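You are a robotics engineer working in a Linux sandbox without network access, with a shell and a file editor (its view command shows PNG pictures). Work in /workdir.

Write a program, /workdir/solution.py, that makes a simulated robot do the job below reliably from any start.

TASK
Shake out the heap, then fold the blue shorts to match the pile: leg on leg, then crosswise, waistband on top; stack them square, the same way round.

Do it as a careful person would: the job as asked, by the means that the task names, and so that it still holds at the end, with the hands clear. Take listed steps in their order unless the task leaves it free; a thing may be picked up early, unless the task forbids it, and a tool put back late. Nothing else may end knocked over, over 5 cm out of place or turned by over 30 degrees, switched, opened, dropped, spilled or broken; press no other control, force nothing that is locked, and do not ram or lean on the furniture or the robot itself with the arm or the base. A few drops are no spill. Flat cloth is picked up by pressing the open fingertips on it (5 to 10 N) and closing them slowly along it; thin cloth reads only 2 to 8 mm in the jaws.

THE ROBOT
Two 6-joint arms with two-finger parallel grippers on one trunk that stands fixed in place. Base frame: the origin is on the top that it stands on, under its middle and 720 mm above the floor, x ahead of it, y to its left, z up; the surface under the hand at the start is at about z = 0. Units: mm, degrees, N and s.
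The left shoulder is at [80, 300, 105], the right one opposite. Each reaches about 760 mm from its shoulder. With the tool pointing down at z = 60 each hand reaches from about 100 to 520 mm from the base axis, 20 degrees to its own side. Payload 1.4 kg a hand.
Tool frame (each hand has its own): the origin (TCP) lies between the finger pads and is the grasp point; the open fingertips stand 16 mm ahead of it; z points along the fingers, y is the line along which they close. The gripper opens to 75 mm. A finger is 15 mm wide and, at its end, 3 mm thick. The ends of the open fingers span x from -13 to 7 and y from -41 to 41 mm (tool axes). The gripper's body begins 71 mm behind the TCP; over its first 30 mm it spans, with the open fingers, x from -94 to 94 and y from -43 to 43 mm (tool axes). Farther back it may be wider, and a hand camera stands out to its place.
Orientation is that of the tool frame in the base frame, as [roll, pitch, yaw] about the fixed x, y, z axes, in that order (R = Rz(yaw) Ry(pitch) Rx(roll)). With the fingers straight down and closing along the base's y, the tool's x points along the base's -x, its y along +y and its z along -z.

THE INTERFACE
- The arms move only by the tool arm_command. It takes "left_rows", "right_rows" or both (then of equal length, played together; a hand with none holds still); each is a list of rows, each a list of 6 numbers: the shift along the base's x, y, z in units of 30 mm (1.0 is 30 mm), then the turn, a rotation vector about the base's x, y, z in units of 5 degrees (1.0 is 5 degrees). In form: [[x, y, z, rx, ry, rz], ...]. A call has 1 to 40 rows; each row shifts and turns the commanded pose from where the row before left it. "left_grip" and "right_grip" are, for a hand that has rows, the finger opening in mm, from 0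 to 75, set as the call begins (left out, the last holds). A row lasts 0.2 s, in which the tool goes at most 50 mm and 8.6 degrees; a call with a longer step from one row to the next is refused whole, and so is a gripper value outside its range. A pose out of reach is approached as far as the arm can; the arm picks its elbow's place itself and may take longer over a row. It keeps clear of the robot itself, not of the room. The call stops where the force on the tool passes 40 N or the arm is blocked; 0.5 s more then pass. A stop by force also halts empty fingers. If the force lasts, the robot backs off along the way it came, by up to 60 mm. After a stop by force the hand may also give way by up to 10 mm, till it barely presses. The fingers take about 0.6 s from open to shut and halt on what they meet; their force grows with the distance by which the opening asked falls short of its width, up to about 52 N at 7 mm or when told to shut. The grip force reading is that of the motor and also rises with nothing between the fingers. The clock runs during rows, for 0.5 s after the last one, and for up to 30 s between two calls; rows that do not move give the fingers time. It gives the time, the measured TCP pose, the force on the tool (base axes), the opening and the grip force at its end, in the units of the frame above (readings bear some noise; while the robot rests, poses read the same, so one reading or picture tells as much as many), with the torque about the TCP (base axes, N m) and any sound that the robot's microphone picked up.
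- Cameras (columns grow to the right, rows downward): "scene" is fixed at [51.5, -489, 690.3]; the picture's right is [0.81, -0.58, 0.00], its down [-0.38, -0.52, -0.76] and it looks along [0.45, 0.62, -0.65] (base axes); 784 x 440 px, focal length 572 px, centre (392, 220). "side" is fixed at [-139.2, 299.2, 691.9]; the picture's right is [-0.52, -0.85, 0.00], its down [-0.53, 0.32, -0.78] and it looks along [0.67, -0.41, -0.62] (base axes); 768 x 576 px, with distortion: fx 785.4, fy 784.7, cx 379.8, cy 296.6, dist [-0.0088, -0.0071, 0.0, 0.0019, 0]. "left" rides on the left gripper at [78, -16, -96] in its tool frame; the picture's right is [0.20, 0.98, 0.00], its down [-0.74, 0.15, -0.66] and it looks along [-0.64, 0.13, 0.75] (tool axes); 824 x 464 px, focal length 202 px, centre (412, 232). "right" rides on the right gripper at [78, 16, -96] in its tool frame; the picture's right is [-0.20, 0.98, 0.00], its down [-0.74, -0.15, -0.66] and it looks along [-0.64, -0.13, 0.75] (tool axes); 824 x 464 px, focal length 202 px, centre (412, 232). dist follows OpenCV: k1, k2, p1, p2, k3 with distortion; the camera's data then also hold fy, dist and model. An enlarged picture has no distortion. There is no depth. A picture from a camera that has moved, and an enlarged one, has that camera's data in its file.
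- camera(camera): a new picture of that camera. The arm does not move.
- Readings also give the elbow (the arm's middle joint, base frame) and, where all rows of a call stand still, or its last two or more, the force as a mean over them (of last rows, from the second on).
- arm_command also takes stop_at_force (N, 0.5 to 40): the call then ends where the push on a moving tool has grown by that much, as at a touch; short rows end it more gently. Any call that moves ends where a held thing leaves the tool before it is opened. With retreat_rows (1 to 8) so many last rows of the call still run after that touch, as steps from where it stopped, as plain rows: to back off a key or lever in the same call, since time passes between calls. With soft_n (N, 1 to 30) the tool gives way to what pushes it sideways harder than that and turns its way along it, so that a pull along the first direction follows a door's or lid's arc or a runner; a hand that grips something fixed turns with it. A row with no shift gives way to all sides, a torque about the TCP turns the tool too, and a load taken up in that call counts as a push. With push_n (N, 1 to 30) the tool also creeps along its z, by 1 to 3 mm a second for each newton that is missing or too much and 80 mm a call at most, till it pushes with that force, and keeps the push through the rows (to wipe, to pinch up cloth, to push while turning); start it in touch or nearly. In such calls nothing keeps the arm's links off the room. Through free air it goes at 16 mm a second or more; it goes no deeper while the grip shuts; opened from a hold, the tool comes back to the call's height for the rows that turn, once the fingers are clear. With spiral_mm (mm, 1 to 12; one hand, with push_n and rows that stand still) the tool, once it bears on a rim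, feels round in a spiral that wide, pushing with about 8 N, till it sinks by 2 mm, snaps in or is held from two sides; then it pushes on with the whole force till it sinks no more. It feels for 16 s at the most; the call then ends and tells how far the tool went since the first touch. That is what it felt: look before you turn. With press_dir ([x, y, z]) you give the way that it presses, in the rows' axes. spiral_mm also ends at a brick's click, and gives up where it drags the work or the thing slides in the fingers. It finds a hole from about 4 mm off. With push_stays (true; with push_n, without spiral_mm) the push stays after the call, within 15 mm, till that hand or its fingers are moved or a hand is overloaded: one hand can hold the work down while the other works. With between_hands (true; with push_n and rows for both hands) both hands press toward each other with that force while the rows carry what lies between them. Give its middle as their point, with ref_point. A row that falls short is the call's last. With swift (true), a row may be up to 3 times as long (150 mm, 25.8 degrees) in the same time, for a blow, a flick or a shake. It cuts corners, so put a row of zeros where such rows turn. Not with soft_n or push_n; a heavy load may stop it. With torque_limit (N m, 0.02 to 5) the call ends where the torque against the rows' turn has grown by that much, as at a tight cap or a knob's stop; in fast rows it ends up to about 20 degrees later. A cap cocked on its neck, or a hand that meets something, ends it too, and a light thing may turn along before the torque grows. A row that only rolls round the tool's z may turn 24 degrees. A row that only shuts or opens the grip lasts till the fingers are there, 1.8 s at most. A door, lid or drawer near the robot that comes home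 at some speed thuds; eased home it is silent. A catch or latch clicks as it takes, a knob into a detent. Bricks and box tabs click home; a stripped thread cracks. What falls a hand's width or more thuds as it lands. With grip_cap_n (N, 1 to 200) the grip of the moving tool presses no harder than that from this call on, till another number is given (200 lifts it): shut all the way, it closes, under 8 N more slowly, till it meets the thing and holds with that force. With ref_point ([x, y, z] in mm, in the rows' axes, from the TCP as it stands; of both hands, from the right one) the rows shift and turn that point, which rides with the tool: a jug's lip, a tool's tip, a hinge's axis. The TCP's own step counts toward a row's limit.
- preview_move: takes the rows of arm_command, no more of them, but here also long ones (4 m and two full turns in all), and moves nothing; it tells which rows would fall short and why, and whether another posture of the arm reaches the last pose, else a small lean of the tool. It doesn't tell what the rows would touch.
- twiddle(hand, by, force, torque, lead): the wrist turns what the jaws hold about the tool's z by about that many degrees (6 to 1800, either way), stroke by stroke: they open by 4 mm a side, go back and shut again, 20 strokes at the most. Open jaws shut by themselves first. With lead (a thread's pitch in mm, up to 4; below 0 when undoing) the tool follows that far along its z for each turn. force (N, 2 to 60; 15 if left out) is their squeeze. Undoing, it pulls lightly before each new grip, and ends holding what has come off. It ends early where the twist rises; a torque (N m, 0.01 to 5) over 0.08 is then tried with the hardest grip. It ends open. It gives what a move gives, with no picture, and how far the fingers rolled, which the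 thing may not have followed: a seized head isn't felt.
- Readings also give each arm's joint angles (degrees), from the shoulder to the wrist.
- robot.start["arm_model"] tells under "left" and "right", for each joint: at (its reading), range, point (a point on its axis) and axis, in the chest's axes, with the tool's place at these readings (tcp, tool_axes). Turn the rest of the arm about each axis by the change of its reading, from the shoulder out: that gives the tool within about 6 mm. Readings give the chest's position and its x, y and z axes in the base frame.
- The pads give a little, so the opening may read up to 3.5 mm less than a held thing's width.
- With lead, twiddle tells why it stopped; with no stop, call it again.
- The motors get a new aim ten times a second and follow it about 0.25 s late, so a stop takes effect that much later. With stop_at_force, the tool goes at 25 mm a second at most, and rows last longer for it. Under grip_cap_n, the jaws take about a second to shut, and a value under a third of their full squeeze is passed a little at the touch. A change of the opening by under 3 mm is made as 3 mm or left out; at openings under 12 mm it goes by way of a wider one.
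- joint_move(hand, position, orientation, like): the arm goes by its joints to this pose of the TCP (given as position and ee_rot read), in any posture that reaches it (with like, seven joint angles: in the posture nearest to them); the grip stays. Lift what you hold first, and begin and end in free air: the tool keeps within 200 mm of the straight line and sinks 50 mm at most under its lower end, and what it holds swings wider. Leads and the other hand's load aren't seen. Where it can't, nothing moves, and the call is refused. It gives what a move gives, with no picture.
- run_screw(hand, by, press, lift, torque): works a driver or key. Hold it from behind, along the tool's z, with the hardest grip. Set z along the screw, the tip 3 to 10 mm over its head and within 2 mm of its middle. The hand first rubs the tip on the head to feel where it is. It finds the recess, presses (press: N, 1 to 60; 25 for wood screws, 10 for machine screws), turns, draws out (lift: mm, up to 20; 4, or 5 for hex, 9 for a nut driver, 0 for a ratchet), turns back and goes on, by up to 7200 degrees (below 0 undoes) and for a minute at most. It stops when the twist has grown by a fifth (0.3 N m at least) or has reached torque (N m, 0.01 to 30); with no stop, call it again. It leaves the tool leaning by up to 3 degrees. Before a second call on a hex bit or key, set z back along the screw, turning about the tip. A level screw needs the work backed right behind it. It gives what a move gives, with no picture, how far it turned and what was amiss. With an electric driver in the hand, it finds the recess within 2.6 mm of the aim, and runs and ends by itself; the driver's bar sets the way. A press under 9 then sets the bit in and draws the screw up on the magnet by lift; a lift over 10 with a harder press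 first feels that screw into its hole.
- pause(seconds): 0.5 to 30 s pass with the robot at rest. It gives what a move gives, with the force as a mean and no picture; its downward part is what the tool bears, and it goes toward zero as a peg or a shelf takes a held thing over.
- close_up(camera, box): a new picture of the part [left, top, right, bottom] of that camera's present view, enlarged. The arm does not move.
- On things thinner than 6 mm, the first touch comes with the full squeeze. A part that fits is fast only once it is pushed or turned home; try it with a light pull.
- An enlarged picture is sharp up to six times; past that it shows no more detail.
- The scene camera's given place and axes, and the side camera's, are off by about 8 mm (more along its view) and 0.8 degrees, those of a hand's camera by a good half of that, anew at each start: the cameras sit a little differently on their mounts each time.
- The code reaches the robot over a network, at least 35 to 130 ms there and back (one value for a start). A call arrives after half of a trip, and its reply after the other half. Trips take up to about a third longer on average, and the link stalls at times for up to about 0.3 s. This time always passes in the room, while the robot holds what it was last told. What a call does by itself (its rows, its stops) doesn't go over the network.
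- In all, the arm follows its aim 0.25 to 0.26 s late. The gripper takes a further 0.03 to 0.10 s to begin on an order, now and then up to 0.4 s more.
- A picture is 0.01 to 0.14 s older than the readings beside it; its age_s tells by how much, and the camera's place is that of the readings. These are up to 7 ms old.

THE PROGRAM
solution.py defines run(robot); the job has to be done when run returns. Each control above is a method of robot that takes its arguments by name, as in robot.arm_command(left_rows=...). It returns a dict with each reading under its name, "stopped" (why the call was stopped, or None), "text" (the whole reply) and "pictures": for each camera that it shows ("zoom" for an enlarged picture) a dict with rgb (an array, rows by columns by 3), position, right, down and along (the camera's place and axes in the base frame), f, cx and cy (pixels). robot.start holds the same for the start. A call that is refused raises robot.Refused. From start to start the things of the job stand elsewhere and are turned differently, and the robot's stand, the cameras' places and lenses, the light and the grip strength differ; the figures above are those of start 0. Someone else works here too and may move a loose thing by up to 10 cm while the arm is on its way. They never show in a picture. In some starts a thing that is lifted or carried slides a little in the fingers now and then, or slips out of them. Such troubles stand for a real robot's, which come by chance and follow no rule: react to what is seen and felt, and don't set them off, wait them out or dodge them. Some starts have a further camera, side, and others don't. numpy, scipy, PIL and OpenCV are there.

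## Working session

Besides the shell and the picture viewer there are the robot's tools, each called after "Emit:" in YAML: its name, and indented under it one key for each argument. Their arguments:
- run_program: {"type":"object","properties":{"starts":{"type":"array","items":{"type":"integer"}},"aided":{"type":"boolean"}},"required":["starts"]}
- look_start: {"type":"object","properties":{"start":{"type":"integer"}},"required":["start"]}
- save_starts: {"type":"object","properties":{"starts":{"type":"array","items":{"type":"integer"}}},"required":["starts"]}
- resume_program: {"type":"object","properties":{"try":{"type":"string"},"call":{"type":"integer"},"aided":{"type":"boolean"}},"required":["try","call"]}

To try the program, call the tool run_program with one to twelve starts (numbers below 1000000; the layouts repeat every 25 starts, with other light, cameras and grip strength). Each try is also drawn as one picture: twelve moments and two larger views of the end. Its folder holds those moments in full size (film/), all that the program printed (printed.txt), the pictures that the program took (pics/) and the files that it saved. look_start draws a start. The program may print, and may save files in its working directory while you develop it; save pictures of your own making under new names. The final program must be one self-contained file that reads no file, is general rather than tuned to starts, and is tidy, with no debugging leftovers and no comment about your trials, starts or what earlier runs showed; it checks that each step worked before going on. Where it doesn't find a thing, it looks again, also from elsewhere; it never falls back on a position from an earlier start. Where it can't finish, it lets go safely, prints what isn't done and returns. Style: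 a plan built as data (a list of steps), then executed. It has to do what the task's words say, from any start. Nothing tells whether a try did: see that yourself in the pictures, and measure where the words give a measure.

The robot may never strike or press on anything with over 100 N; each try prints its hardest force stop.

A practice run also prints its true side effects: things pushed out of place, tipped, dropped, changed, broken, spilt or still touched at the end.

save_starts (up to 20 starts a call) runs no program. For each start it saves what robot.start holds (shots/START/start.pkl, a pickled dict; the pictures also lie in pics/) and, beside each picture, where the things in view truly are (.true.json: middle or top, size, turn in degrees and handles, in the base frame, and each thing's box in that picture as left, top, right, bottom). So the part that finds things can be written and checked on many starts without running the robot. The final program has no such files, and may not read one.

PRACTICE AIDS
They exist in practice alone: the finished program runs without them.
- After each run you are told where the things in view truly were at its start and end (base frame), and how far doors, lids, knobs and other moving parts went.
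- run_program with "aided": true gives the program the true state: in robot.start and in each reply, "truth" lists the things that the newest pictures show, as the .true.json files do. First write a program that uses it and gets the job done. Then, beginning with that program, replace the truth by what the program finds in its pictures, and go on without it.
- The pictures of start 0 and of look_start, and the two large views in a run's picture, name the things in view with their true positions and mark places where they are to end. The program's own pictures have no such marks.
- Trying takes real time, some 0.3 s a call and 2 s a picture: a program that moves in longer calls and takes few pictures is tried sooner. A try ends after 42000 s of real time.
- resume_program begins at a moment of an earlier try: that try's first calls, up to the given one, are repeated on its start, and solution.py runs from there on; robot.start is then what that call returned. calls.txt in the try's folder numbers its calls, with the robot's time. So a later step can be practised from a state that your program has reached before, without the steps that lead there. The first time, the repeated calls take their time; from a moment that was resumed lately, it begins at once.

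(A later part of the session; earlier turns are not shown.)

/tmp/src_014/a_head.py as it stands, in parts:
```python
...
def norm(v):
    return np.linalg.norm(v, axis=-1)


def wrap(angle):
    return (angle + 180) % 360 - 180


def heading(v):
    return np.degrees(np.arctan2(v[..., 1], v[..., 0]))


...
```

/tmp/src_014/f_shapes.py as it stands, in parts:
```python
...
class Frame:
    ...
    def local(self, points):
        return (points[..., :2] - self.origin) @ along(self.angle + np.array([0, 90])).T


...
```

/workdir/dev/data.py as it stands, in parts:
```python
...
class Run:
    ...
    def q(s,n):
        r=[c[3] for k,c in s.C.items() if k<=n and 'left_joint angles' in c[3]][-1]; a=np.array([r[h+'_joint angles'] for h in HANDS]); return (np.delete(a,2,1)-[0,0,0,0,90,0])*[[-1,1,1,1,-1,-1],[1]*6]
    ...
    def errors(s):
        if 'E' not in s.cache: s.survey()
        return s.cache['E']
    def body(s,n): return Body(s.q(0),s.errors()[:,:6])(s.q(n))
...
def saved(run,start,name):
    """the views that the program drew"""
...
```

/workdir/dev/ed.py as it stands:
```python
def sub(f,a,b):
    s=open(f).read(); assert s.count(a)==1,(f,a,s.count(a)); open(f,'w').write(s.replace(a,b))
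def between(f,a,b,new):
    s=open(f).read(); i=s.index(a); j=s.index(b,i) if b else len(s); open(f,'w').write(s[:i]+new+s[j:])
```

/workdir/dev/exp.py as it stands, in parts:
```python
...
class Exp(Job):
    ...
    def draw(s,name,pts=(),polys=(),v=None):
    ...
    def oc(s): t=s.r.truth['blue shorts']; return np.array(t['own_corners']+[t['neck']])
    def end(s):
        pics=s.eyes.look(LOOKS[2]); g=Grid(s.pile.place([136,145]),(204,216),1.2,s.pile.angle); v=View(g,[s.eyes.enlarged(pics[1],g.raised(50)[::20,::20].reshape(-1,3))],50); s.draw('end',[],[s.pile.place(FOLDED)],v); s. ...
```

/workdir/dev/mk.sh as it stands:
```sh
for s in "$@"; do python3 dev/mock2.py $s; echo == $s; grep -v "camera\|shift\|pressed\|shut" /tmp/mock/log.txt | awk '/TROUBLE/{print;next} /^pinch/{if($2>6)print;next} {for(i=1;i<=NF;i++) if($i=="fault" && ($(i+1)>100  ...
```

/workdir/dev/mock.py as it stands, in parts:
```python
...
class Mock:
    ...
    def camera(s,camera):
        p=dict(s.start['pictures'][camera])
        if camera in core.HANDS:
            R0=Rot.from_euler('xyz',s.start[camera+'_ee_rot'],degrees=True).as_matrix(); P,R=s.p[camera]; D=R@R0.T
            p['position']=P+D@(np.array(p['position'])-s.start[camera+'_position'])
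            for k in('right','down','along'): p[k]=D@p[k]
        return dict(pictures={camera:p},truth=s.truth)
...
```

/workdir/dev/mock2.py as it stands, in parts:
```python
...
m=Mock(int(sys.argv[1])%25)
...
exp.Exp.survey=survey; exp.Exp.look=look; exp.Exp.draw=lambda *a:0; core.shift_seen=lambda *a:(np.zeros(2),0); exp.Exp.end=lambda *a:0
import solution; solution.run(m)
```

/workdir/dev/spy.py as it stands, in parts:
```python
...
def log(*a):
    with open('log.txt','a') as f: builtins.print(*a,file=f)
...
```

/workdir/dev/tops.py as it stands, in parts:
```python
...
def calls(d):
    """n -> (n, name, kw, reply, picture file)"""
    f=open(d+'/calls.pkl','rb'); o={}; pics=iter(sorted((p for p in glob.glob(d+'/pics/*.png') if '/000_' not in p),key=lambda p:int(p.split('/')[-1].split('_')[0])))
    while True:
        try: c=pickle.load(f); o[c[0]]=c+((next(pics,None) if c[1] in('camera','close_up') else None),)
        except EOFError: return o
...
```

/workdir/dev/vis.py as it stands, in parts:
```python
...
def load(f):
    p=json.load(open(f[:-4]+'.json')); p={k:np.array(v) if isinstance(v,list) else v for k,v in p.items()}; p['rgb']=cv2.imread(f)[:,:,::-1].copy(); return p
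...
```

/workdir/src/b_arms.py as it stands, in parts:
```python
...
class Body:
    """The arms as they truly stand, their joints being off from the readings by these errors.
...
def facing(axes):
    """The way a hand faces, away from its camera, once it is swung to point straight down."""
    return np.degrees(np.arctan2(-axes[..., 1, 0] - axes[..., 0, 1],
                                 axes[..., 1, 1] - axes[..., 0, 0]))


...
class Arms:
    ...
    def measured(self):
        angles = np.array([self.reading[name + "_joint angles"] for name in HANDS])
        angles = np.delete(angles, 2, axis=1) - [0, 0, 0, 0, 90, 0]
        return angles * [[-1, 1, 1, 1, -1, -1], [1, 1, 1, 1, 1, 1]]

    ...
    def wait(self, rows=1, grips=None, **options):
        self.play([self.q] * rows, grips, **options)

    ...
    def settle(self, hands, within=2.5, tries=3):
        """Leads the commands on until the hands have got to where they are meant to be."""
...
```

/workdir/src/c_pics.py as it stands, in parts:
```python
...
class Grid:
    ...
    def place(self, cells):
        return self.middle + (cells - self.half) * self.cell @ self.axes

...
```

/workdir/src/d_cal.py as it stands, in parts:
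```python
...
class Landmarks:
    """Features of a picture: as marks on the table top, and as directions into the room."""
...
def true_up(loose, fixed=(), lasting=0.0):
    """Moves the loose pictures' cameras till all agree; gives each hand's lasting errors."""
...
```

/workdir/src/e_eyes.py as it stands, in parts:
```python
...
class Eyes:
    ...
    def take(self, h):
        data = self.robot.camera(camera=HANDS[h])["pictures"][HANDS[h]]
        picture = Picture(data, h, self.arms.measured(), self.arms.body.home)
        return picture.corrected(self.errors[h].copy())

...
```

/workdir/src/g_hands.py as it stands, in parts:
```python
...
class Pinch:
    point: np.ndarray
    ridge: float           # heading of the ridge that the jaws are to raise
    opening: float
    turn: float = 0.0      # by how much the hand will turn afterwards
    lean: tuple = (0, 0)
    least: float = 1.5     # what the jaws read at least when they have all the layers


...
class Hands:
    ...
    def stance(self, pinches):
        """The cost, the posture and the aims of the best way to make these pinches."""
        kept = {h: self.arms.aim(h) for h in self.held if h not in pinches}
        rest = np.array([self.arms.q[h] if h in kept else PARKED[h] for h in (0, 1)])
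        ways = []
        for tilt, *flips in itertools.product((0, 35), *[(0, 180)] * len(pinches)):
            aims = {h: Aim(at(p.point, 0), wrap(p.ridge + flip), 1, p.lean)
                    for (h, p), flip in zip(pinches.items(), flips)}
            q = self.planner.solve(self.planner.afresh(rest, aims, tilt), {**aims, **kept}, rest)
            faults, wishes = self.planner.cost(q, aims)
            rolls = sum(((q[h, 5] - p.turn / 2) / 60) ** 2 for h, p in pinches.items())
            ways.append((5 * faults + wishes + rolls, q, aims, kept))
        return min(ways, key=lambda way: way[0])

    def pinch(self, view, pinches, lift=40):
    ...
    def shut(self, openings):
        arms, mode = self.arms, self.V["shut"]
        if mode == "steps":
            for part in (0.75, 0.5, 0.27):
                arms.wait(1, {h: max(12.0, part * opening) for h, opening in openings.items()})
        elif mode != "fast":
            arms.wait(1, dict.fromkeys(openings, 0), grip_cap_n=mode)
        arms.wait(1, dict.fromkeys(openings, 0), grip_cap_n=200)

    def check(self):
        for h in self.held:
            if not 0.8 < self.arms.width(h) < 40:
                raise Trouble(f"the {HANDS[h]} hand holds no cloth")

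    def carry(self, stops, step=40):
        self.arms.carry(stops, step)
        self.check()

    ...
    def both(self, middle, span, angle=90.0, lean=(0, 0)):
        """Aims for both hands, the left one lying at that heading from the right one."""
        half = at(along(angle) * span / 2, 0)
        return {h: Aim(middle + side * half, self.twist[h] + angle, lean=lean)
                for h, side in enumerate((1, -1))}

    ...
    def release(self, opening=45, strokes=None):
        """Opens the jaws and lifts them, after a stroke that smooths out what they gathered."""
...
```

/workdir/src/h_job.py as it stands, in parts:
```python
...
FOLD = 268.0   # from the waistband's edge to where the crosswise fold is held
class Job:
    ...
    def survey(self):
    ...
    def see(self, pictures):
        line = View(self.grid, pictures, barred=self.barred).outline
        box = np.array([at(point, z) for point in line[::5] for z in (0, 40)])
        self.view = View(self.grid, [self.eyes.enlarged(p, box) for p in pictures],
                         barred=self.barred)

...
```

View /workdir/view/a.jpg

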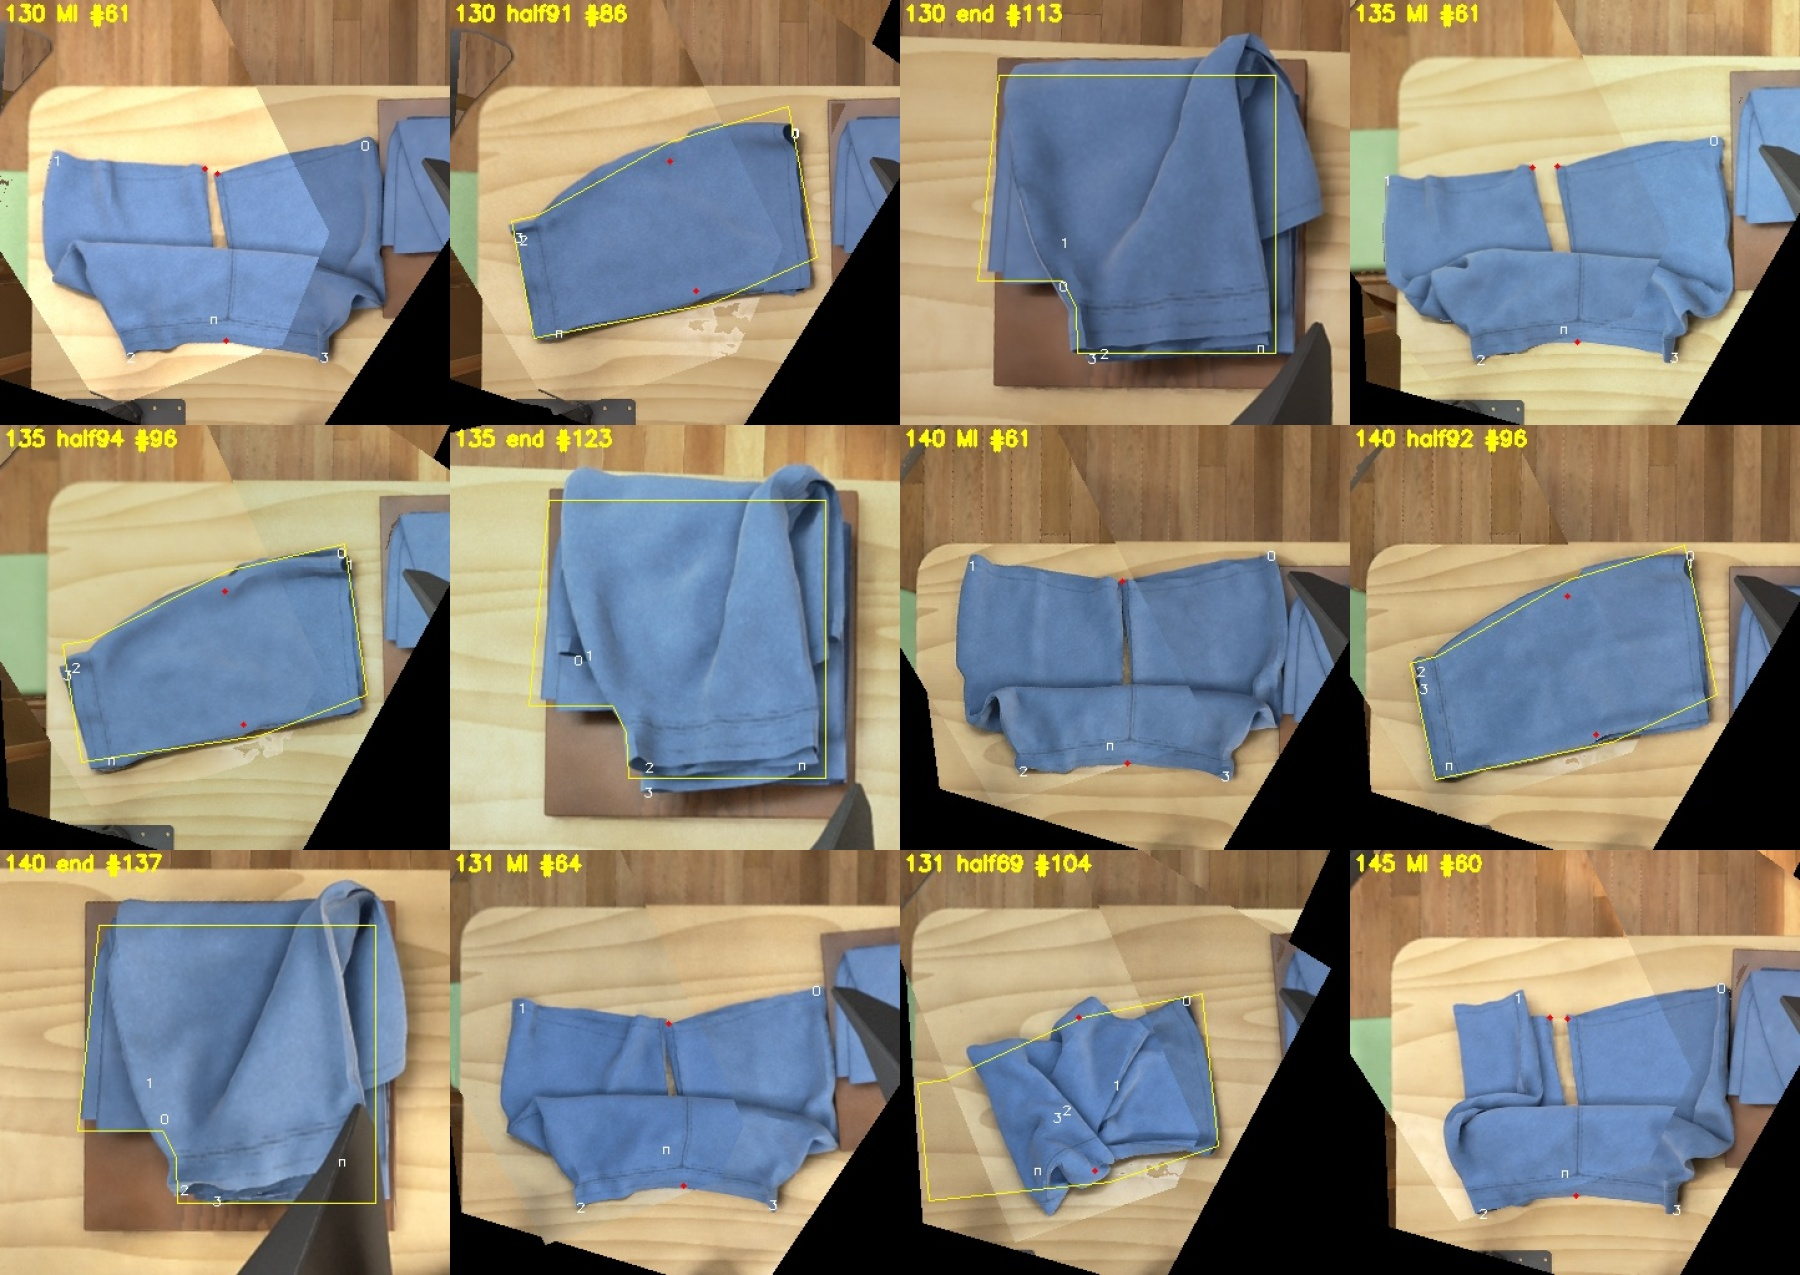

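```bash
cd /workdir; awk '/^halved/{f=1} f' runs/015_start130/log.txt | sed 's/array//g; s/  */ /g' | cut -c1-210; python3 - <<'E'
import sys; sys.path.insert(0,'dev')
from data import *
R=Run('015',130)
for n,c in R.C.items():
    if n>86 and c[1]=='arm_command':
        t,a,_=R.body(n); print(n,R.q(n).round().astype(int).tolist(),facing(a).round(),round(heading(t[0]-t[1])),a[:,:2,2].round(2).tolist())
E
```

```text
halved Frame(origin=([198.8, 359.9]), angle=np.float64(-78.8921138770519)) 0.9131786573950255 5.372676880051437 260.3220673636063
pinch 3.3 [[-20.0, 36.0, 81.0, 51.0, 14.0, 56.0], [60.0, 36.0, 83.0, 47.0, -14.0, -40.0]] {0: (([482., 142., 0.]), -79, -78), 1: (([273., 101., 0.]), 101, 100)}
#87 t=145.8 real=2075 cpu=0.65 17 {'left_grip': 56.0, 'right_grip': 56.0, 'swift': True} L[480. 143. 88.] F[ 0. -0. 0.] w56.1/0 R[276. 88. 79.] F[1. 0. 1.] w55.7/0 n[208 320 14] 
#88 t=None real=2076 cpu=0.00 camera left ([[528, -58, 15], [529, -59, 32], [357, 379, 45], [360, 386, 20], [208, 320, 14]], 0.45, 47.0)
shift 0 [ -8. -10.] 0.013
#89 t=None real=2078 cpu=0.03 camera right ([[528, -58, 15], [529, -59, 32], [357, 379, 45], [360, 386, 20], [208, 320, 14]], 0.45, 47.0)
shift 1 [-1. -2.] 0.005
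#90 t=147.3 real=2080 cpu=0.06 3 L[482. 141. 59.] F[ 0. -0. -0.] w56.1/0 R[276. 92. 53.] F[-1. 0. 1.] w55.7/0 n[208 320 14] 
#91 t=148.0 real=2084 cpu=0.00 1 L[484. 141. 46.] F[ 0. -0. 1.] w56.1/0 R[274. 95. 39.] F[ 0. -1. -0.] w55.7/0 n[209 320 14] 
#92 t=149.6 real=2109 cpu=0.04 5 L[481. 143. 23.] F[ 1. -0. 12.] w56.1/0 R[272. 95. 21.] F[-4. -3. 11.] w55.4/0 n[209 320 16] 
pressed {0: ([-1.1, 1.6, 3.2]), 1: ([-1.9, 1. , 6.3])}
#93 t=153.0 real=2176 cpu=0.00 1 {'left_grip': 0, 'right_grip': 0, 'grip_cap_n': 7} L[474. 142. 22.] F[-3. -0. 13.] w20.7/4 R[285. 99. 21.] F[ 2. -2. 10.] w22.0/5 n[211 317 16] 
#94 t=154.3 real=2201 cpu=0.00 1 {'left_grip': 0, 'right_grip': 0, 'grip_cap_n': 200} L[473. 142. 24.] F[-1. -1. 14.] w7.0/32 R[290. 102. 21.] F[ 2. -2. 10.] w9.5/53 n[212 317 17] 
TRY 5 {0: (6.5, 56, 7.0, ([-9.8, 0.1, 4.3])), 1: (6.5, 56, 9.5, ([17.3, 8.3, 6.8]))}
#95 t=None real=2204 cpu=0.00 camera left ([[528, -54, 15], [528, -55, 31], [360, 374, 47], [363, 382, 20], [212, 317, 17]], 0.43, 48.0)
#96 t=None real=2206 cpu=0.00 camera right ([[528, -54, 15], [528, -55, 31], [360, 374, 47], [363, 382, 20], [212, 317, 17]], 0.43, 48.0)
#97 t=156.2 real=2235 cpu=0.05 3 L[466. 141. 45.] F[-0. -1. -1.] w3.3/54 R[299. 101. 40.] F[ 1. 1. -2.] w5.7/32 n[212 314 16] 
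grips [[266. 226.8]
 [263.1 41.9]]
#98 t=159.1 real=2274 cpu=0.18 10 {'swift': True} L[448. 146. 347.] F[-2. -0. -2.] w3.3/54 R[295. 82. 333.] F[3. 1. 1.] w4.8/54 n[278 143 73] 
#99 t=163.4 real=2338 cpu=0.22 17 {'swift': True} L[ 252. -197. 369.] F[ 1. -1. -1.] w3.3/54 R[ 264. -372. 343.] F[-0. 2. -1.] w4.8/54 n[ 221 -354 75] 
#100 t=None real=2340 cpu=0.00 camera left ([[300, -228, 142], [319, -213, 169], [213, -219, 91], [286, -228, 82], [220, -352, 75]], 0.11, 366.0)
#101 t=None real=2342 cpu=0.00 camera right ([[299, -228, 142], [315, -213, 168], [211, -220, 92], [285, -229, 82], [220, -353, 75]], 0.11, 366.0)
#102 t=169.1 real=2437 cpu=0.29 23 L[ 485. -208. 101.] F[-2. 1. 0.] w3.3/54 R[ 493. -374. 81.] F[-5. 2. 4.] w5.1/54 n[ 244 -400 48] 
#103 t=169.9 real=2456 cpu=0.00 1 L[ 498. -206. 97.] F[-1. -2. 1.] w3.3/54 R[ 503. -376. 76.] F[-7. 3. 7.] w5.3/54 n[ 254 -400 56] 
#104 t=170.8 real=2480 cpu=0.00 1 L[ 502. -207. 92.] F[-3. -0. 3.] w3.3/54 R[ 507. -377. 74.] F[-7. 4. 9.] w5.3/54 n[ 259 -400 57] 
placed [[246.4 209.8]
 [230.2 37.1]] [65.3 60.4]
#105 t=None real=2483 cpu=0.00 camera left ([[324, -219, 53], [369, -219, 48], [253, -246, 91], [262, -241, 49], [259, -400, 57]], 0.27, 100.0)
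#106 t=None real=2486 cpu=0.00 camera right ([[324, -219, 53], [369, -219, 48], [253, -246, 91], [262, -241, 49], [259, -400, 57]], 0.27, 100.0)
#107 t=172.3 real=2511 cpu=0.00 1 {'left_grip': 25, 'right_grip': 25} L[ 513. -194. 86.] F[-0. -2. 2.] w25.1/0 R[ 525. -386. 68.] F[-4. 1. 2.] w24.9/4 n[ 261 -401 58] 
#108 t=174.1 real=2539 cpu=0.04 5 L[ 539. -183. 108.] F[ 1. -1. -1.] w25.3/0 R[ 566. -389. 118.] F[-1. 1. -1.] w26.2/0 n[ 283 -411 56] 
#109 t=179.4 real=2556 cpu=0.07 23 {'left_grip': 75, 'right_grip': 75, 'swift': True} L[285. 476. 326.] F[1. 1. 1.] w74.8/0 R[ 281. -522. 346.] F[ 0. -1. 1.] w75.0/0 n[ 283 -411 56] 
#110 t=180.2 real=2557 cpu=0.00 1 L[285. 476. 326.] F[1. 0. 2.] w74.8/0 R[ 281. -522. 346.] F[ 1. -1. 1.] w75.0/0 n[ 283 -411 56] 
#111 t=None real=2558 cpu=0.00 camera left ([[334, -218, 54], [376, -218, 46], [271, -260, 93], [266, -248, 54], [283, -411, 56]], 0.28, 94.0)
#112 t=None real=2559 cpu=0.00 camera right ([[334, -218, 54], [376, -218, 46], [271, -260, 93], [266, -248, 54], [283, -411, 56]], 0.28, 94.0)
#113 t=None real=2564 cpu=1.40 close_up right [67, 27, 390, 309] ([[334, -218, 54], [376, -218, 46], [271, -260, 93], [266, -248, 54], [283, -411, 56]], 0.28, 94.0)
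#114 t=None real=2565 cpu=0.07 camera scene ([[334, -218, 54], [376, -218, 46], [271, -260, 93], [266, -248, 54], [283, -411, 56]], 0.28, 94.0)
87 [[-20, 32, 72, 62, 14, 56], [58, 28, 81, 51, -17, -38]] [-77.  98.] 13 [[0.08, -0.3], [-0.05, 0.43]]
90 [[-20, 34, 76, 58, 14, 57], [58, 30, 84, 47, -17, -40]] [-79.  99.] 11 [[0.06, -0.29], [-0.06, 0.42]]
91 [[-20, 35, 76, 56, 14, 57], [59, 32, 84, 46, -17, -40]] [-79. 100.] 10 [[0.06, -0.28], [-0.07, 0.4]]
92 [[-20, 36, 79, 53, 13, 57], [60, 34, 84, 45, -15, -40]] [-79. 101.] 11 [[0.04, -0.26], [-0.06, 0.36]]
93 [[-20, 36, 79, 55, 14, 56], [60, 34, 84, 43, -12, -41]] [-78. 101.] 11 [[0.01, -0.26], [-0.0, 0.37]]
94 [[-21, 36, 79, 55, 14, 56], [60, 34, 84, 42, -12, -41]] [-79. 101.] 10 [[0.01, -0.26], [0.01, 0.38]]
97 [[-20, 33, 79, 57, 16, 56], [56, 33, 82, 45, -18, -42]] [-78.  99.] 11 [[0.02, -0.29], [-0.05, 0.44]]
98 [[-27, 21, 33, 86, -1, 56], [64, 27, 29, 83, 2, -56]] [-84. 117.] 19 [[0.54, -0.26], [0.35, 0.57]]
99 [[-64, 31, 29, 60, 2, -58], [2, -33, 90, 86, 14, -115]] [ -8. 110.] 91 [[0.32, -0.77], [0.6, -0.24]]
102 [[-46, 62, 29, 44, 0, -76], [-4, 34, 70, 76, 2, -115]] [ 29. 110.] 88 [[0.44, -0.47], [-0.01, -0.07]]
103 [[-45, 64, 29, 42, 1, -76], [-4, 36, 69, 75, 2, -115]] [ 30. 110.] 87 [[0.46, -0.48], [0.01, -0.07]]
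104 [[-45, 64, 29, 41, 1, -76], [-4, 36, 69, 74, 2, -115]] [ 30. 110.] 87 [[0.46, -0.48], [0.02, -0.07]]
107 [[-44, 64, 29, 42, -1, -77], [-4, 38, 68, 70, 4, -115]] [ 32. 109.] 90 [[0.48, -0.44], [0.07, -0.1]]
108 [[-42, 62, 32, 40, -2, -96], [-5, 40, 54, 72, 1, -115]] [ 54. 108.] 94 [[0.52, -0.43], [0.23, -0.07]]
109 [[65, -16, 89, 82, 35, -108], [-70, -9, 79, 82, -35, 103]] [ 165. -166.] 89 [[0.64, 0.03], [0.65, -0.17]]
110 [[65, -16, 89, 82, 35, -108], [-70, -9, 79, 82, -35, 104]] [ 166. -167.] 89 [[0.65, 0.03], [0.65, -0.17]]
```

View /workdir/runs/015_start130/film.png

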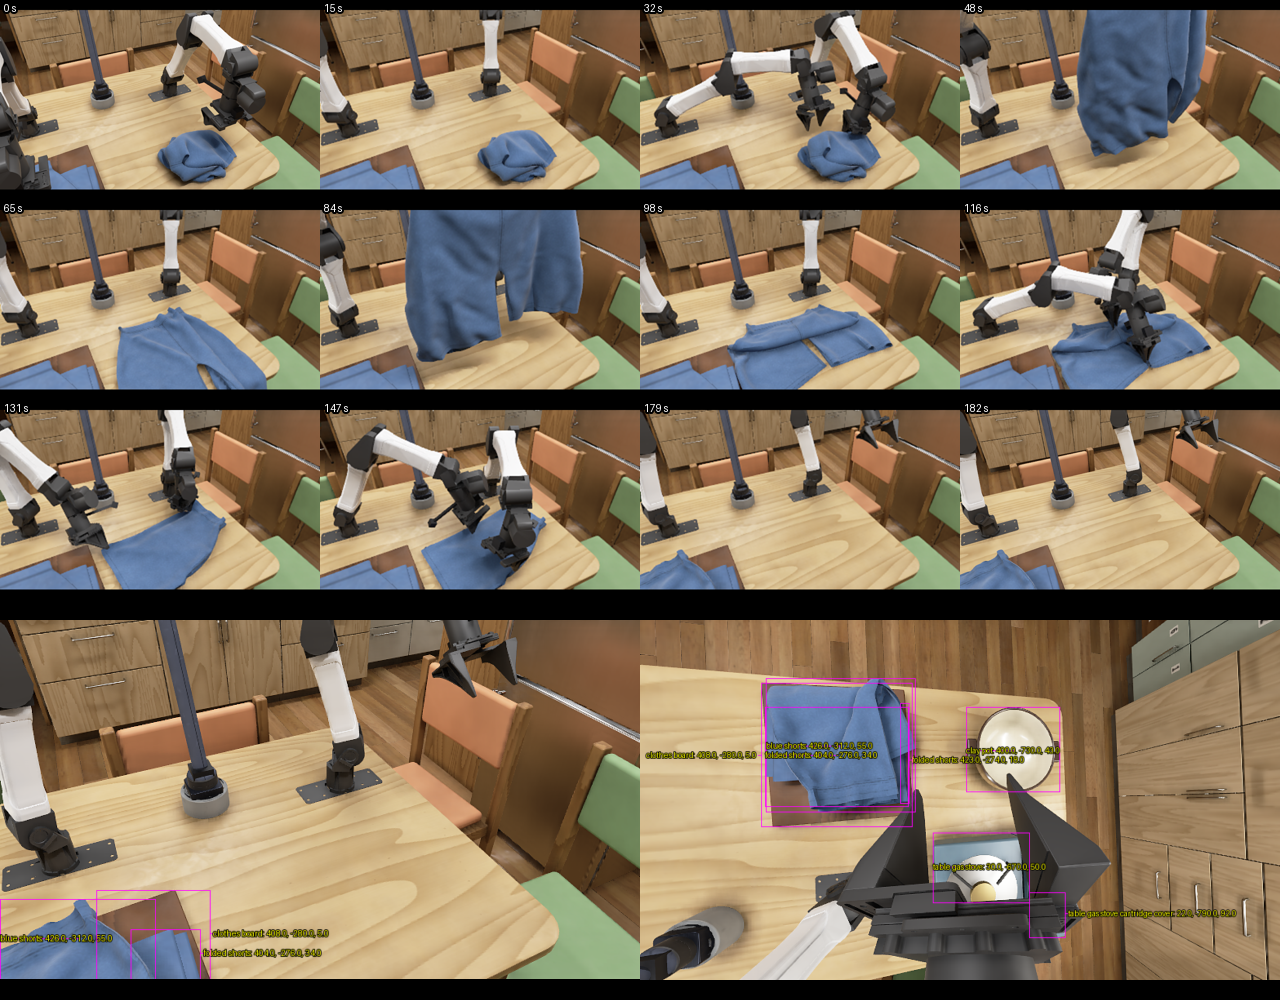

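```bash
cd /workdir && grep -n "Pinch(" old/src_014/h_job.py | tail -3; grep -n "^#8[0-3]" runs/015_start130/log.txt | cut -c1-150; sed -n 78,86p runs/015_start130/calls.txt | cut -c1-100; cp -r src old/src_015
python3 - <<'E'
import sys; sys.path.insert(0,'dev')
from ed import *
f='src/g_hands.py'
sub(f,"    turn: float = 0.0      # by how much the hand will turn afterwards\n","    roll: float = 0.0      # by how much the wrist will have to roll afterwards\n")
sub(f,"""            rolls = sum(((q[h, 5] - p.turn / 2) / 60) ** 2 for h, p in pinches.items())
""","""            rolls = sum((max(0, abs(q[h, 5] + p.roll) - 90) / 15) ** 2 for h, p in pinches.items())
""")
sub(f,"""        if mode == "steps":
            for part in (0.75, 0.5, 0.27):
                arms.wait(1, {h: max(12.0, part * opening) for h, opening in openings.items()})
        elif mode != "fast":""","""        if mode != "fast":""")
sub(f,"""        self.arms.carry(stops, step)
        self.check()""","""        self.arms.carry(stops, step, dict.fromkeys(self.held, 0))
        self.check()""")
open('dev/exp.py','a').write('''    def resume(s,run,start):
        from data import Run
        R=Run(run,start); R.survey(); e=s.eyes; e.errors=R.errors(); e.marks=R.marks; s.arms.planner.body=Body(R.q(0),e.errors[:,:6]); s.arms.q=LOOKS[0].copy()
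        e.survey=lambda:[m.picture for m in R.marks]; see=s.see; s.see=lambda p:0; s.survey(); s.see=see
        P=[e.take(h) for h in(0,1)]; true_up([Landmarks(p) for p in P],e.marks); s.see(P)
''')
sub('dev/mock2.py',"import solution;","""def resume(s,run,start):
    survey(s); s.view=saved(run,start,os.environ.get('VIEW','half'))[0]; s.grid=s.view.grid
exp.Exp.resume=resume
import solution;""")
E
cat > dev/last.py <<'E'
from exp import *
def last(self,V):
    hands, pile, arms = self.hands, self.pile, self.arms
    shorts, overlap = fit(self.view, HALVED, [-78])
    cloth = shorts.local(self.view.points)
    xs=FOLD+np.array(V['skew'])
    ends = shorts.place([[xs[0], cloth[abs(cloth[:, 0] - xs[0]) < 10, 1].max() - V['inset'][0]], [xs[1], cloth[abs(cloth[:, 0] - xs[1]) < 10, 1].min() + V['inset'][1]]])
    self.draw(f"half{overlap * 100:.0f}", ends, [shorts.place(HALVED)])
    hands.pinch(self.view, {h: Pinch(ends[h], shorts.angle+V['ridge'][h], V["open"][h], (-106,-144)[h], least=3) for h in (0, 1)})
    grips = shorts.local(np.array([hands.held[0], hands.held[1]]))
    log("grips", grips.tolist())
    (length, side), span = grips.mean(0) - V['less'], norm(grips[0] - grips[1])+V['taut']
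    angle = heading(grips[0] - grips[1])
    def over_pile(ahead, z):
        return hands.both(at(pile.place([ahead, side]), z), span, pile.angle + angle)
    def state(name):
        t,a,_=arms.body(arms.measured()); log(name,pile.local(t).round().tolist(),t[:,2].round(),'facing',facing(a).round(),'want',[round(wrap(hands.twist[h]+pile.angle+angle)) for h in(0,1)],'truth',np.c_[pile.local(self.oc()),self.oc()[:,2]].round().astype(int).tolist())
    first = next(s for s in range(-15, 200, 5) if norm(pile.place([s, grips[1, 1]]) - BASES[1, :2]) > 178)
    top = hands.both(at(ends.mean(0), 340), span, shorts.angle + angle + 10)
    hands.carry([top], 50); self.r.camera(camera='scene')
    hands.carry([hands.both(at(self.desk.place([300, -240]), length + 115), span, pile.angle + 70), over_pile(first + 10, length + 95)], 45)
    for c in (0, 1): self.eyes.take(c)
    self.r.camera(camera='scene'); state('hang')
    hands.carry([over_pile(first, length + 50), over_pile(length - 45, 105), over_pile(length, V['z'])], 30)
    arms.settle((0, 1), 3, 2); state('placed')
    for c in (0, 1): self.eyes.take(c)
    hands.release(V['let'], [at(Frame(0,pile.angle).place(b[:2]), b[2]) for b in V['brush']]); state('let')
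    self.end()
E
cat > solution.py <<'E'
import sys; sys.path.insert(0,'/workdir/dev')
from last import *
def run(robot):
    j=Exp(robot); j.V=j.hands.V=V=dict(shut=7,forces=(7,),skew=(0,0),inset=(22,16),ridge=(80,90),open=(75,75),less=(33,0),taut=12,z=66,let=30,brush=[(25,0,22)]*2)
    j.resume('015',130); last(j,V)
E
sh dev/mk.sh 130; grep -E "^(pinch|grips|hang|placed|let)" /tmp/mock/log.txt | cut -c1-200
```

```text
88:            0: Pinch(middle + [10, 6 / np.tan(np.radians(yaw))], yaw, 50, -200 if yaw > 0 else 90),
89:            1: Pinch((left + right) / 2 - [14, 0], heading(jaws) - 90, min(75, norm(jaws)), -80)})
118:        hands.pinch(self.view, {h: Pinch(ends[h], shorts.angle, self.V["open"], 80, -side * self.V["dip"] * across)
104:#80 t=136.0 real=2047 cpu=0.08 18  L[184. 321.  94.] F[ 1. -1.  1.] w24.9/0 R[255. -84.  92.] F[-1.  0. -1.] w24.6/0 n[208 320  14] 
105:#81 t=138.9 real=2053 cpu=0.05 11 {'left_grip': 75, 'right_grip': 75, 'swift': True} L[248. 178. 480.] F[ 0.  1. -2.] w75.0/0 R[ 415. -296.  407.]
106:#82 t=139.6 real=2055 cpu=0.00 1  L[249. 178. 482.] F[ 1.  1. -2.] w75.0/0 R[ 414. -295.  408.] F[-1.  2. -2.] w74.6/0 n[208 320  14] 
107:#83 t=None real=2056 cpu=0.00 camera left ([[528, -58, 15], [529, -59, 32], [357, 379, 45], [360, 386, 20], [208, 320, 14]], 0.45, 47.0)
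78 130.8 s arm_command
79 131.8 s arm_command
80 136.0 s arm_command
81 138.9 s arm_command
82 139.6 s arm_command
83 139.7 s camera
84 139.8 s camera
85 141.1 s close_up
86 141.2 s close_up
== 130
pinch 8.0 [[-21.0, 32.0, 89.0, 39.0, -7.0, -19.0], [65.0, 35.0, 85.0, 46.0, 18.0, 50.0]] {0: (array([484., 143.,   0.]), 1, -1), 1: (array([272., 101.,   0.]), 11, 13)}
pinch 8.0 [[-21.0, 32.0, 89.0, 39.0, -7.0, -19.0], [65.0, 35.0, 85.0, 46.0, 18.0, 50.0]] {0: (array([484., 143.,   0.]), 1, -1), 1: (array([272., 101.,   0.]), 11, 13)}
grips [[256.6033458727717, 218.3532287948877], [282.09197299344703, 7.012604495221264]]
hang [[-19.0, 225.0], [8.0, 1.0]] [331. 331.] facing [49. 61.] want [82, 94] truth [[240, 586, 1], [256, 715, 1], [154, 734, 5], [99, 595, 2], [192, 683, 1]]
placed [[223.0, 225.0], [250.0, 1.0]] [66. 66.] facing [70. 97.] want [82, 94] truth [[240, 586, 1], [256, 715, 1], [154, 734, 5], [99, 595, 2], [192, 683, 1]]
let [[248.0, 225.0], [275.0, 1.0]] [153. 153.] facing [ 71. 102.] want [82, 94] truth [[240, 586, 1], [256, 715, 1], [154, 734, 5], [99, 595, 2], [192, 683, 1]]
```

Emit:
resume_program:
  try: "015_start130"
  call: 82
  aided: true

```text
start 130: the program ran to its end; ended at 188 s after 34 calls; force stops 0; side effects: none; picture: runs/016_start130/film.png
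truly, at the start (base frame, mm): blue shorts middle [441.0, 187.0, 34.0], its own corners (two of the hem, then the upper outer ends) [[485.0, 170.0, 1.0], [494.0, 299.0, 1.0], [391.0, 313.0, 5.0], [344.0, 171.0, 2.0]], the middle of its top edge [432.0, 264.0, 1.0], 18% lying open; folded shorts middle [404.0, -276.0, 34.0], turned 93.0 degrees; folded shorts middle [423.0, -274.0, 18.0], turned 90.0 degrees; clothes board middle [408.0, -280.0, 5.0], turned 92.0 degrees; clay pot middle [400.0, -730.0, 43.0], turned 90.0 degrees
truly, at the end (base frame, mm): blue shorts middle [410.0, -296.0, 54.0], its own corners (two of the hem, then the upper outer ends) [[341.0, -191.0, 44.0], [381.0, -218.0, 46.0], [268.0, -251.0, 87.0], [257.0, -221.0, 40.0]], the middle of its top edge [244.0, -380.0, 51.0], 29% lying open; clay pot middle [400.0, -730.0, 43.0], turned 90.0 degrees; table gas stove middle [30.0, -670.0, 50.0], turned -90.0 degrees; folded shorts middle [404.0, -276.0, 34.0], turned 93.0 degrees; folded shorts middle [423.0, -274.0, 18.0], turned 90.0 degrees; clothes board middle [408.0, -280.0, 5.0], turned 92.0 degrees; table gas stove cartridge cover middle [22.0, -790.0, 92.0], turned to -0.0 degrees (shut 0.0, open 110.0)
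truly, parts that move: table gas stove cartridge cover turns from 0 (shut) to 110 (open) degrees: -0 at the start, -0 to -0 on the way, -0 at the end
```

```bash
cd /workdir; sed 's/array//g; s/  */ /g' runs/016_start130/log.txt | grep -v "camera\|close_up" | cut -c1-200; ls runs/016_start130/pics | grep png | tr '\n' ' '; cat dev/sheet.py
```

```text
pile Frame(origin=([ 277.3, -425.5]), angle=np.float64(2.278936297014809)) 0.9670512820512821
pinch 8.1 [[-22.0, 31.0, 90.0, 37.0, -7.0, -21.0], [64.0, 36.0, 82.0, 49.0, 15.0, 49.0]] {0: (([484., 143., 0.]), 1, 0), 1: (([271., 101., 0.]), 11, 12)}
#5 t=147.8 real=20 cpu=0.69 12 {'left_grip': 75.0, 'right_grip': 75.0, 'swift': True} L[477. 138. 92.] F[-0. -0. 1.] w75.0/0 R[250. 94. 70.] F[-0. 0. 0.] w74.6/0 n[208 320 14] 
shift 0 [ 12. -13.] 0.018
shift 1 [ 5. -1.] 0.003
#8 t=149.2 real=27 cpu=0.07 3 L[476. 141. 50.] F[-2. 1. -1.] w75.0/0 R[260. 94. 42.] F[-1. -2. 0.] w74.6/0 n[208 320 14] 
#9 t=150.0 real=33 cpu=0.00 1 L[478. 138. 49.] F[-3. 1. -0.] w75.0/0 R[264. 96. 40.] F[-2. -3. -1.] w74.6/0 n[208 320 14] 
#10 t=151.6 real=57 cpu=0.06 5 L[479. 136. 26.] F[-2. 2. 8.] w74.8/0 R[266. 96. 21.] F[-2. -3. 10.] w74.4/0 n[209 320 15] 
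pressed {0: ([-1.5, -0.8, 4. ]), 1: ([ 2.2, -0. , 7. ])}
#11 t=156.2 real=143 cpu=0.00 1 {'left_grip': 0, 'right_grip': 0, 'grip_cap_n': 7} L[479. 132. 26.] F[-3. 1. 8.] w19.6/4 R[267. 96. 21.] F[-0. -1. 12.] w26.4/5 n[216 307 17] 
#12 t=157.5 real=168 cpu=0.00 1 {'left_grip': 0, 'right_grip': 0, 'grip_cap_n': 200} L[479. 132. 26.] F[-0. -0. 10.] w8.4/44 R[269. 96. 21.] F[-2. -3. 11.] w5.9/40 n[218 303 17] 
TRY 7 {0: (3, 75, 8.4, ([-1.2, -5. , 3.4])), 1: (3, 75, 5.9, ([ 4.4, -0.4, 7.2]))}
#15 t=158.9 real=192 cpu=0.04 3 {'left_grip': 0, 'right_grip': 0} L[475. 132. 54.] F[ 2. -2. 0.] w7.9/42 R[265. 96. 42.] F[0. 4. 1.] w5.7/39 n[218 303 17] 
grips [[272.6393499170901, 236.41831422743007], [269.239016326436, 25.50443971193248]]
#16 t=161.8 real=233 cpu=0.16 10 {'left_grip': 0, 'right_grip': 0, 'swift': True} L[465. 160. 343.] F[-0. -1. -2.] w7.5/39 R[272. 72. 329.] F[ 0. 0. -1.] w5.7/38 n[257 146 84] 
#18 t=166.3 real=309 cpu=0.26 18 {'left_grip': 0, 'right_grip': 0, 'swift': True} L[ 259. -177. 348.] F[-0. -1. -4.] w6.2/33 R[ 266. -382. 338.] F[-0. 3. 0.] w5.5/37 n[ 231 -373 71] 
hang [[4.0, 248.0], [-2.0, 38.0]] [321. 328.] facing [50. 61.] want [79, 97] truth [[21, 229, 132], [42, 193, 151], [-92, 189, 101], [-9, 204, 72], [-53, 56, 73]]
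#22 t=171.8 real=396 cpu=0.22 22 {'left_grip': 0, 'right_grip': 0} L[ 482. -184. 104.] F[-2. -1. -0.] w6.2/33 R[ 497. -394. 80.] F[-4. 0. -1.] w5.5/36 n[ 232 -379 28] 
#23 t=172.7 real=417 cpu=0.00 1 L[ 497. -181. 95.] F[-4. -0. 1.] w6.2/32 R[ 511. -394. 82.] F[-4. 1. -1.] w5.5/36 n[ 242 -380 48] 
#24 t=173.4 real=434 cpu=0.00 1 L[ 498. -181. 97.] F[-3. 1. 0.] w6.2/32 R[ 512. -394. 82.] F[-2. 2. 0.] w5.5/36 n[ 244 -381 50] 
placed [[240.0, 238.0], [236.0, 21.0]] [69. 68.] facing [70. 99.] want [79, 97] truth [[73, 232, 44], [113, 203, 46], [2, 174, 88], [-11, 206, 40], [-31, 46, 50]]
#27 t=179.2 real=532 cpu=0.01 1 {'left_grip': 30, 'right_grip': 30} L[ 511. -168. 88.] F[ 1. -2. 1.] w30.1/0 R[ 520. -395. 84.] F[-1. 0. -0.] w30.4/0 n[ 244 -381 50] 
#28 t=181.1 real=560 cpu=0.06 5 L[ 531. -162. 143.] F[ 3. -2. 1.] w30.1/0 R[ 549. -396. 174.] F[-2. -0. -1.] w30.4/0 n[ 244 -381 51] 
let [[277.0, 254.0], [275.0, 16.0]] [114. 161.] facing [ 74. 104.] want [79, 97] truth [[73, 232, 44], [112, 203, 46], [-2, 175, 86], [-12, 205, 40], [-31, 46, 51]]
#29 t=186.1 real=589 cpu=0.06 22 {'left_grip': 75, 'right_grip': 75, 'swift': True} L[285. 477. 325.] F[-0. 1. 1.] w74.8/0 R[ 281. -521. 346.] F[ 0. -1. 1.] w75.0/0 n[ 244 -380 51] 
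#30 t=186.9 real=590 cpu=0.00 1 L[285. 477. 325.] F[0. 2. 2.] w74.8/0 R[ 281. -522. 346.] F[ 0. -1. 1.] w75.0/0 n[ 244 -380 51] 
104_left.png 105_right.png 106_zoom.png 107_zoom.png 110_left.png 111_right.png 118_left.png 119_right.png 122_scene.png 124_left.png 125_right.png 126_scene.png 130_left.png 131_right.png 137_left.png 138_right.png 139_zoom.png 140_scene.png import sys,glob,cv2,numpy as np,os
def sheet(files,cols,w,out='view/a.jpg'):
    ims=[]
    for f in files:
        im=cv2.imread(f) if isinstance(f,str) else f
        h=int(w*.6) if len({(cv2.imread(g) if isinstance(g,str) else g).shape for g in files[:6]})>1 else int(w*im.shape[0]/im.shape[1]) if not ims else ims[0].shape[0]
        s=min(w/im.shape[1],h/im.shape[0]); r=cv2.resize(im,None,fx=s,fy=s,interpolation=cv2.INTER_AREA)[:h,:w]; c=np.zeros((h,w,3),np.uint8); c[:r.shape[0],:r.shape[1]]=r
        if isinstance(f,str): cv2.putText(c,(f.split('/')[1].split('_')[-1][5:]+' ' if f.startswith('runs') else '')+os.path.basename(f)[:-4],(3,15),0,.5,(0,0,255),2)
        ims.append(c)
    while len(ims)%cols: ims.append(ims[0]*0)
    cv2.imwrite(out,np.vstack([np.hstack(ims[i:i+cols]) for i in range(0,len(ims),cols)]))
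if __name__=='__main__': sheet(sys.argv[3:],int(sys.argv[1]),int(sys.argv[2]))
```

```bash
cd /workdir && D=runs/016_start130; python3 dev/sheet.py 3 600 $D/pics/122_scene.png $D/pics/124_left.png $D/pics/125_right.png $D/pics/130_left.png $D/pics/131_right.png $D/v01_end.jpg
```

```text
(no output)
```

View /workdir/view/a.jpg

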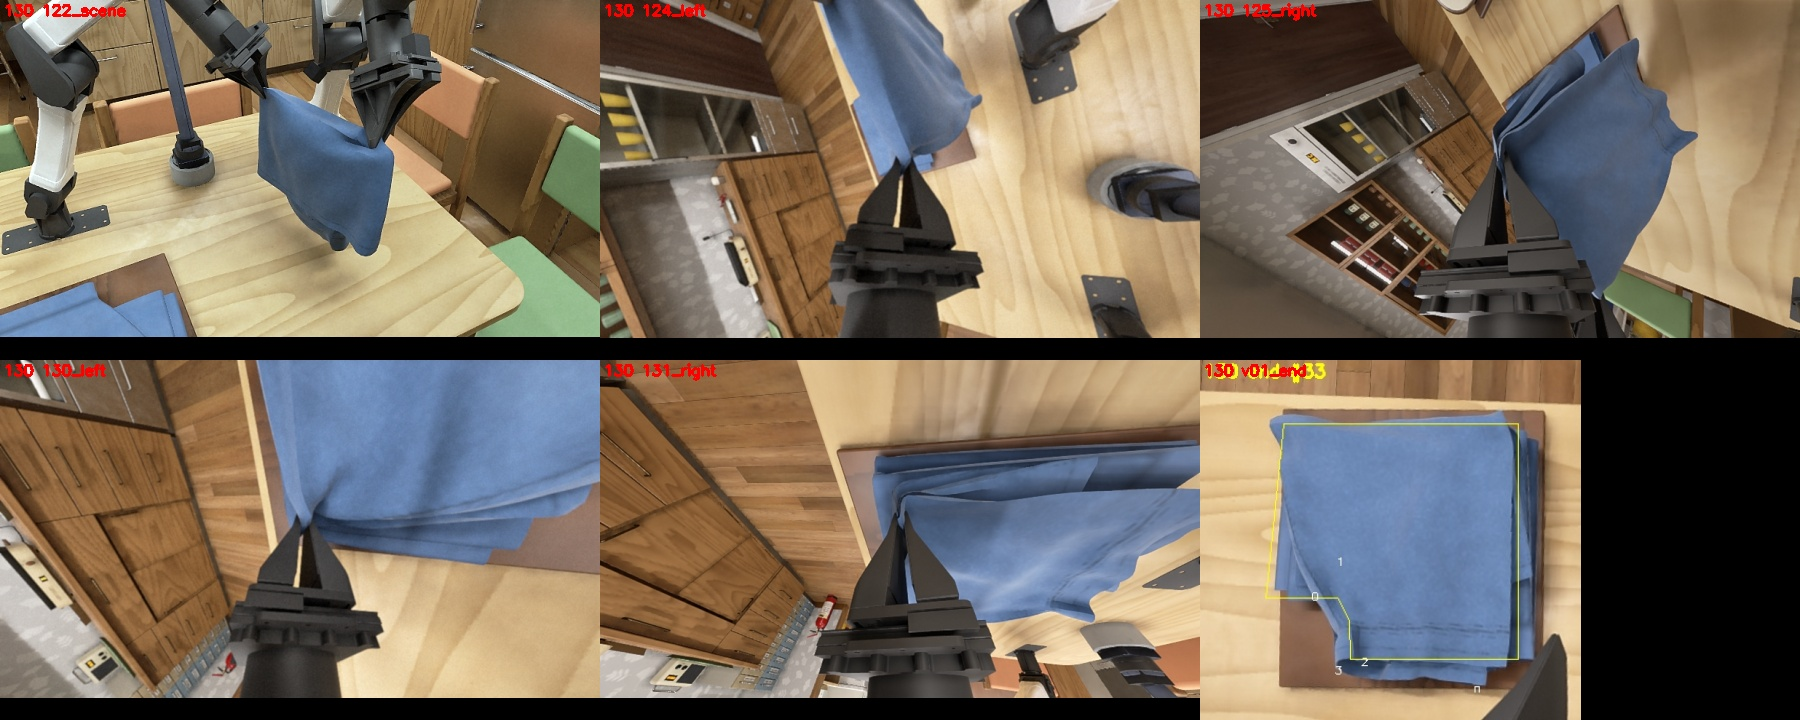

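```bash
cd /workdir && D=runs/016_start130; python3 dev/sheet.py 2 800 $D/pics/139_zoom.png $D/pics/106_zoom.png; python3 - <<'E'
import sys; sys.path.insert(0,'dev')
import pickle
f=open('runs/016_start130/calls.pkl','rb'); L=[]
while True:
    try: L.append(pickle.load(f))
    except EOFError: break
for t in L[-3][3]['truth']: 
    if 'short' in t['name'] or 'board' in t['name']: print({k:v for k,v in t.items() if k!='box'})
E
```

```text
{'name': 'blue shorts', 'centre': [410.0, -296.0, 54.0], 'corners': [[526.0, -155.0, 71.0], [257.0, -219.0, 49.0], [266.0, -413.0, 54.0], [536.0, -403.0, 82.0]], 'top_z': 87.0, 'own_corners': [[341.0, -191.0, 44.0], [381.0, -218.0, 46.0], [268.0, -251.0, 87.0], [257.0, -221.0, 40.0]], 'lies_open': 0.29, 'neck': [244.0, -380.0, 51.0]}
{'name': 'folded shorts', 'centre': [404.0, -276.0, 34.0], 'size': [317.0, 278.0, 16.0], 'yaw': 93.0, 'tilt': 0, 'foot_top_z': [26.0, 42.0]}
{'name': 'folded shorts', 'centre': [423.0, -274.0, 18.0], 'size': [317.0, 278.0, 16.0], 'yaw': 90.0, 'tilt': 0, 'foot_top_z': [7.0, 28.0]}
{'name': 'clothes board', 'centre': [408.0, -280.0, 5.0], 'size': [330.0, 350.0, 10.0], 'yaw': 92.0, 'tilt': 0, 'foot_top_z': [0.0, 10.0]}
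```

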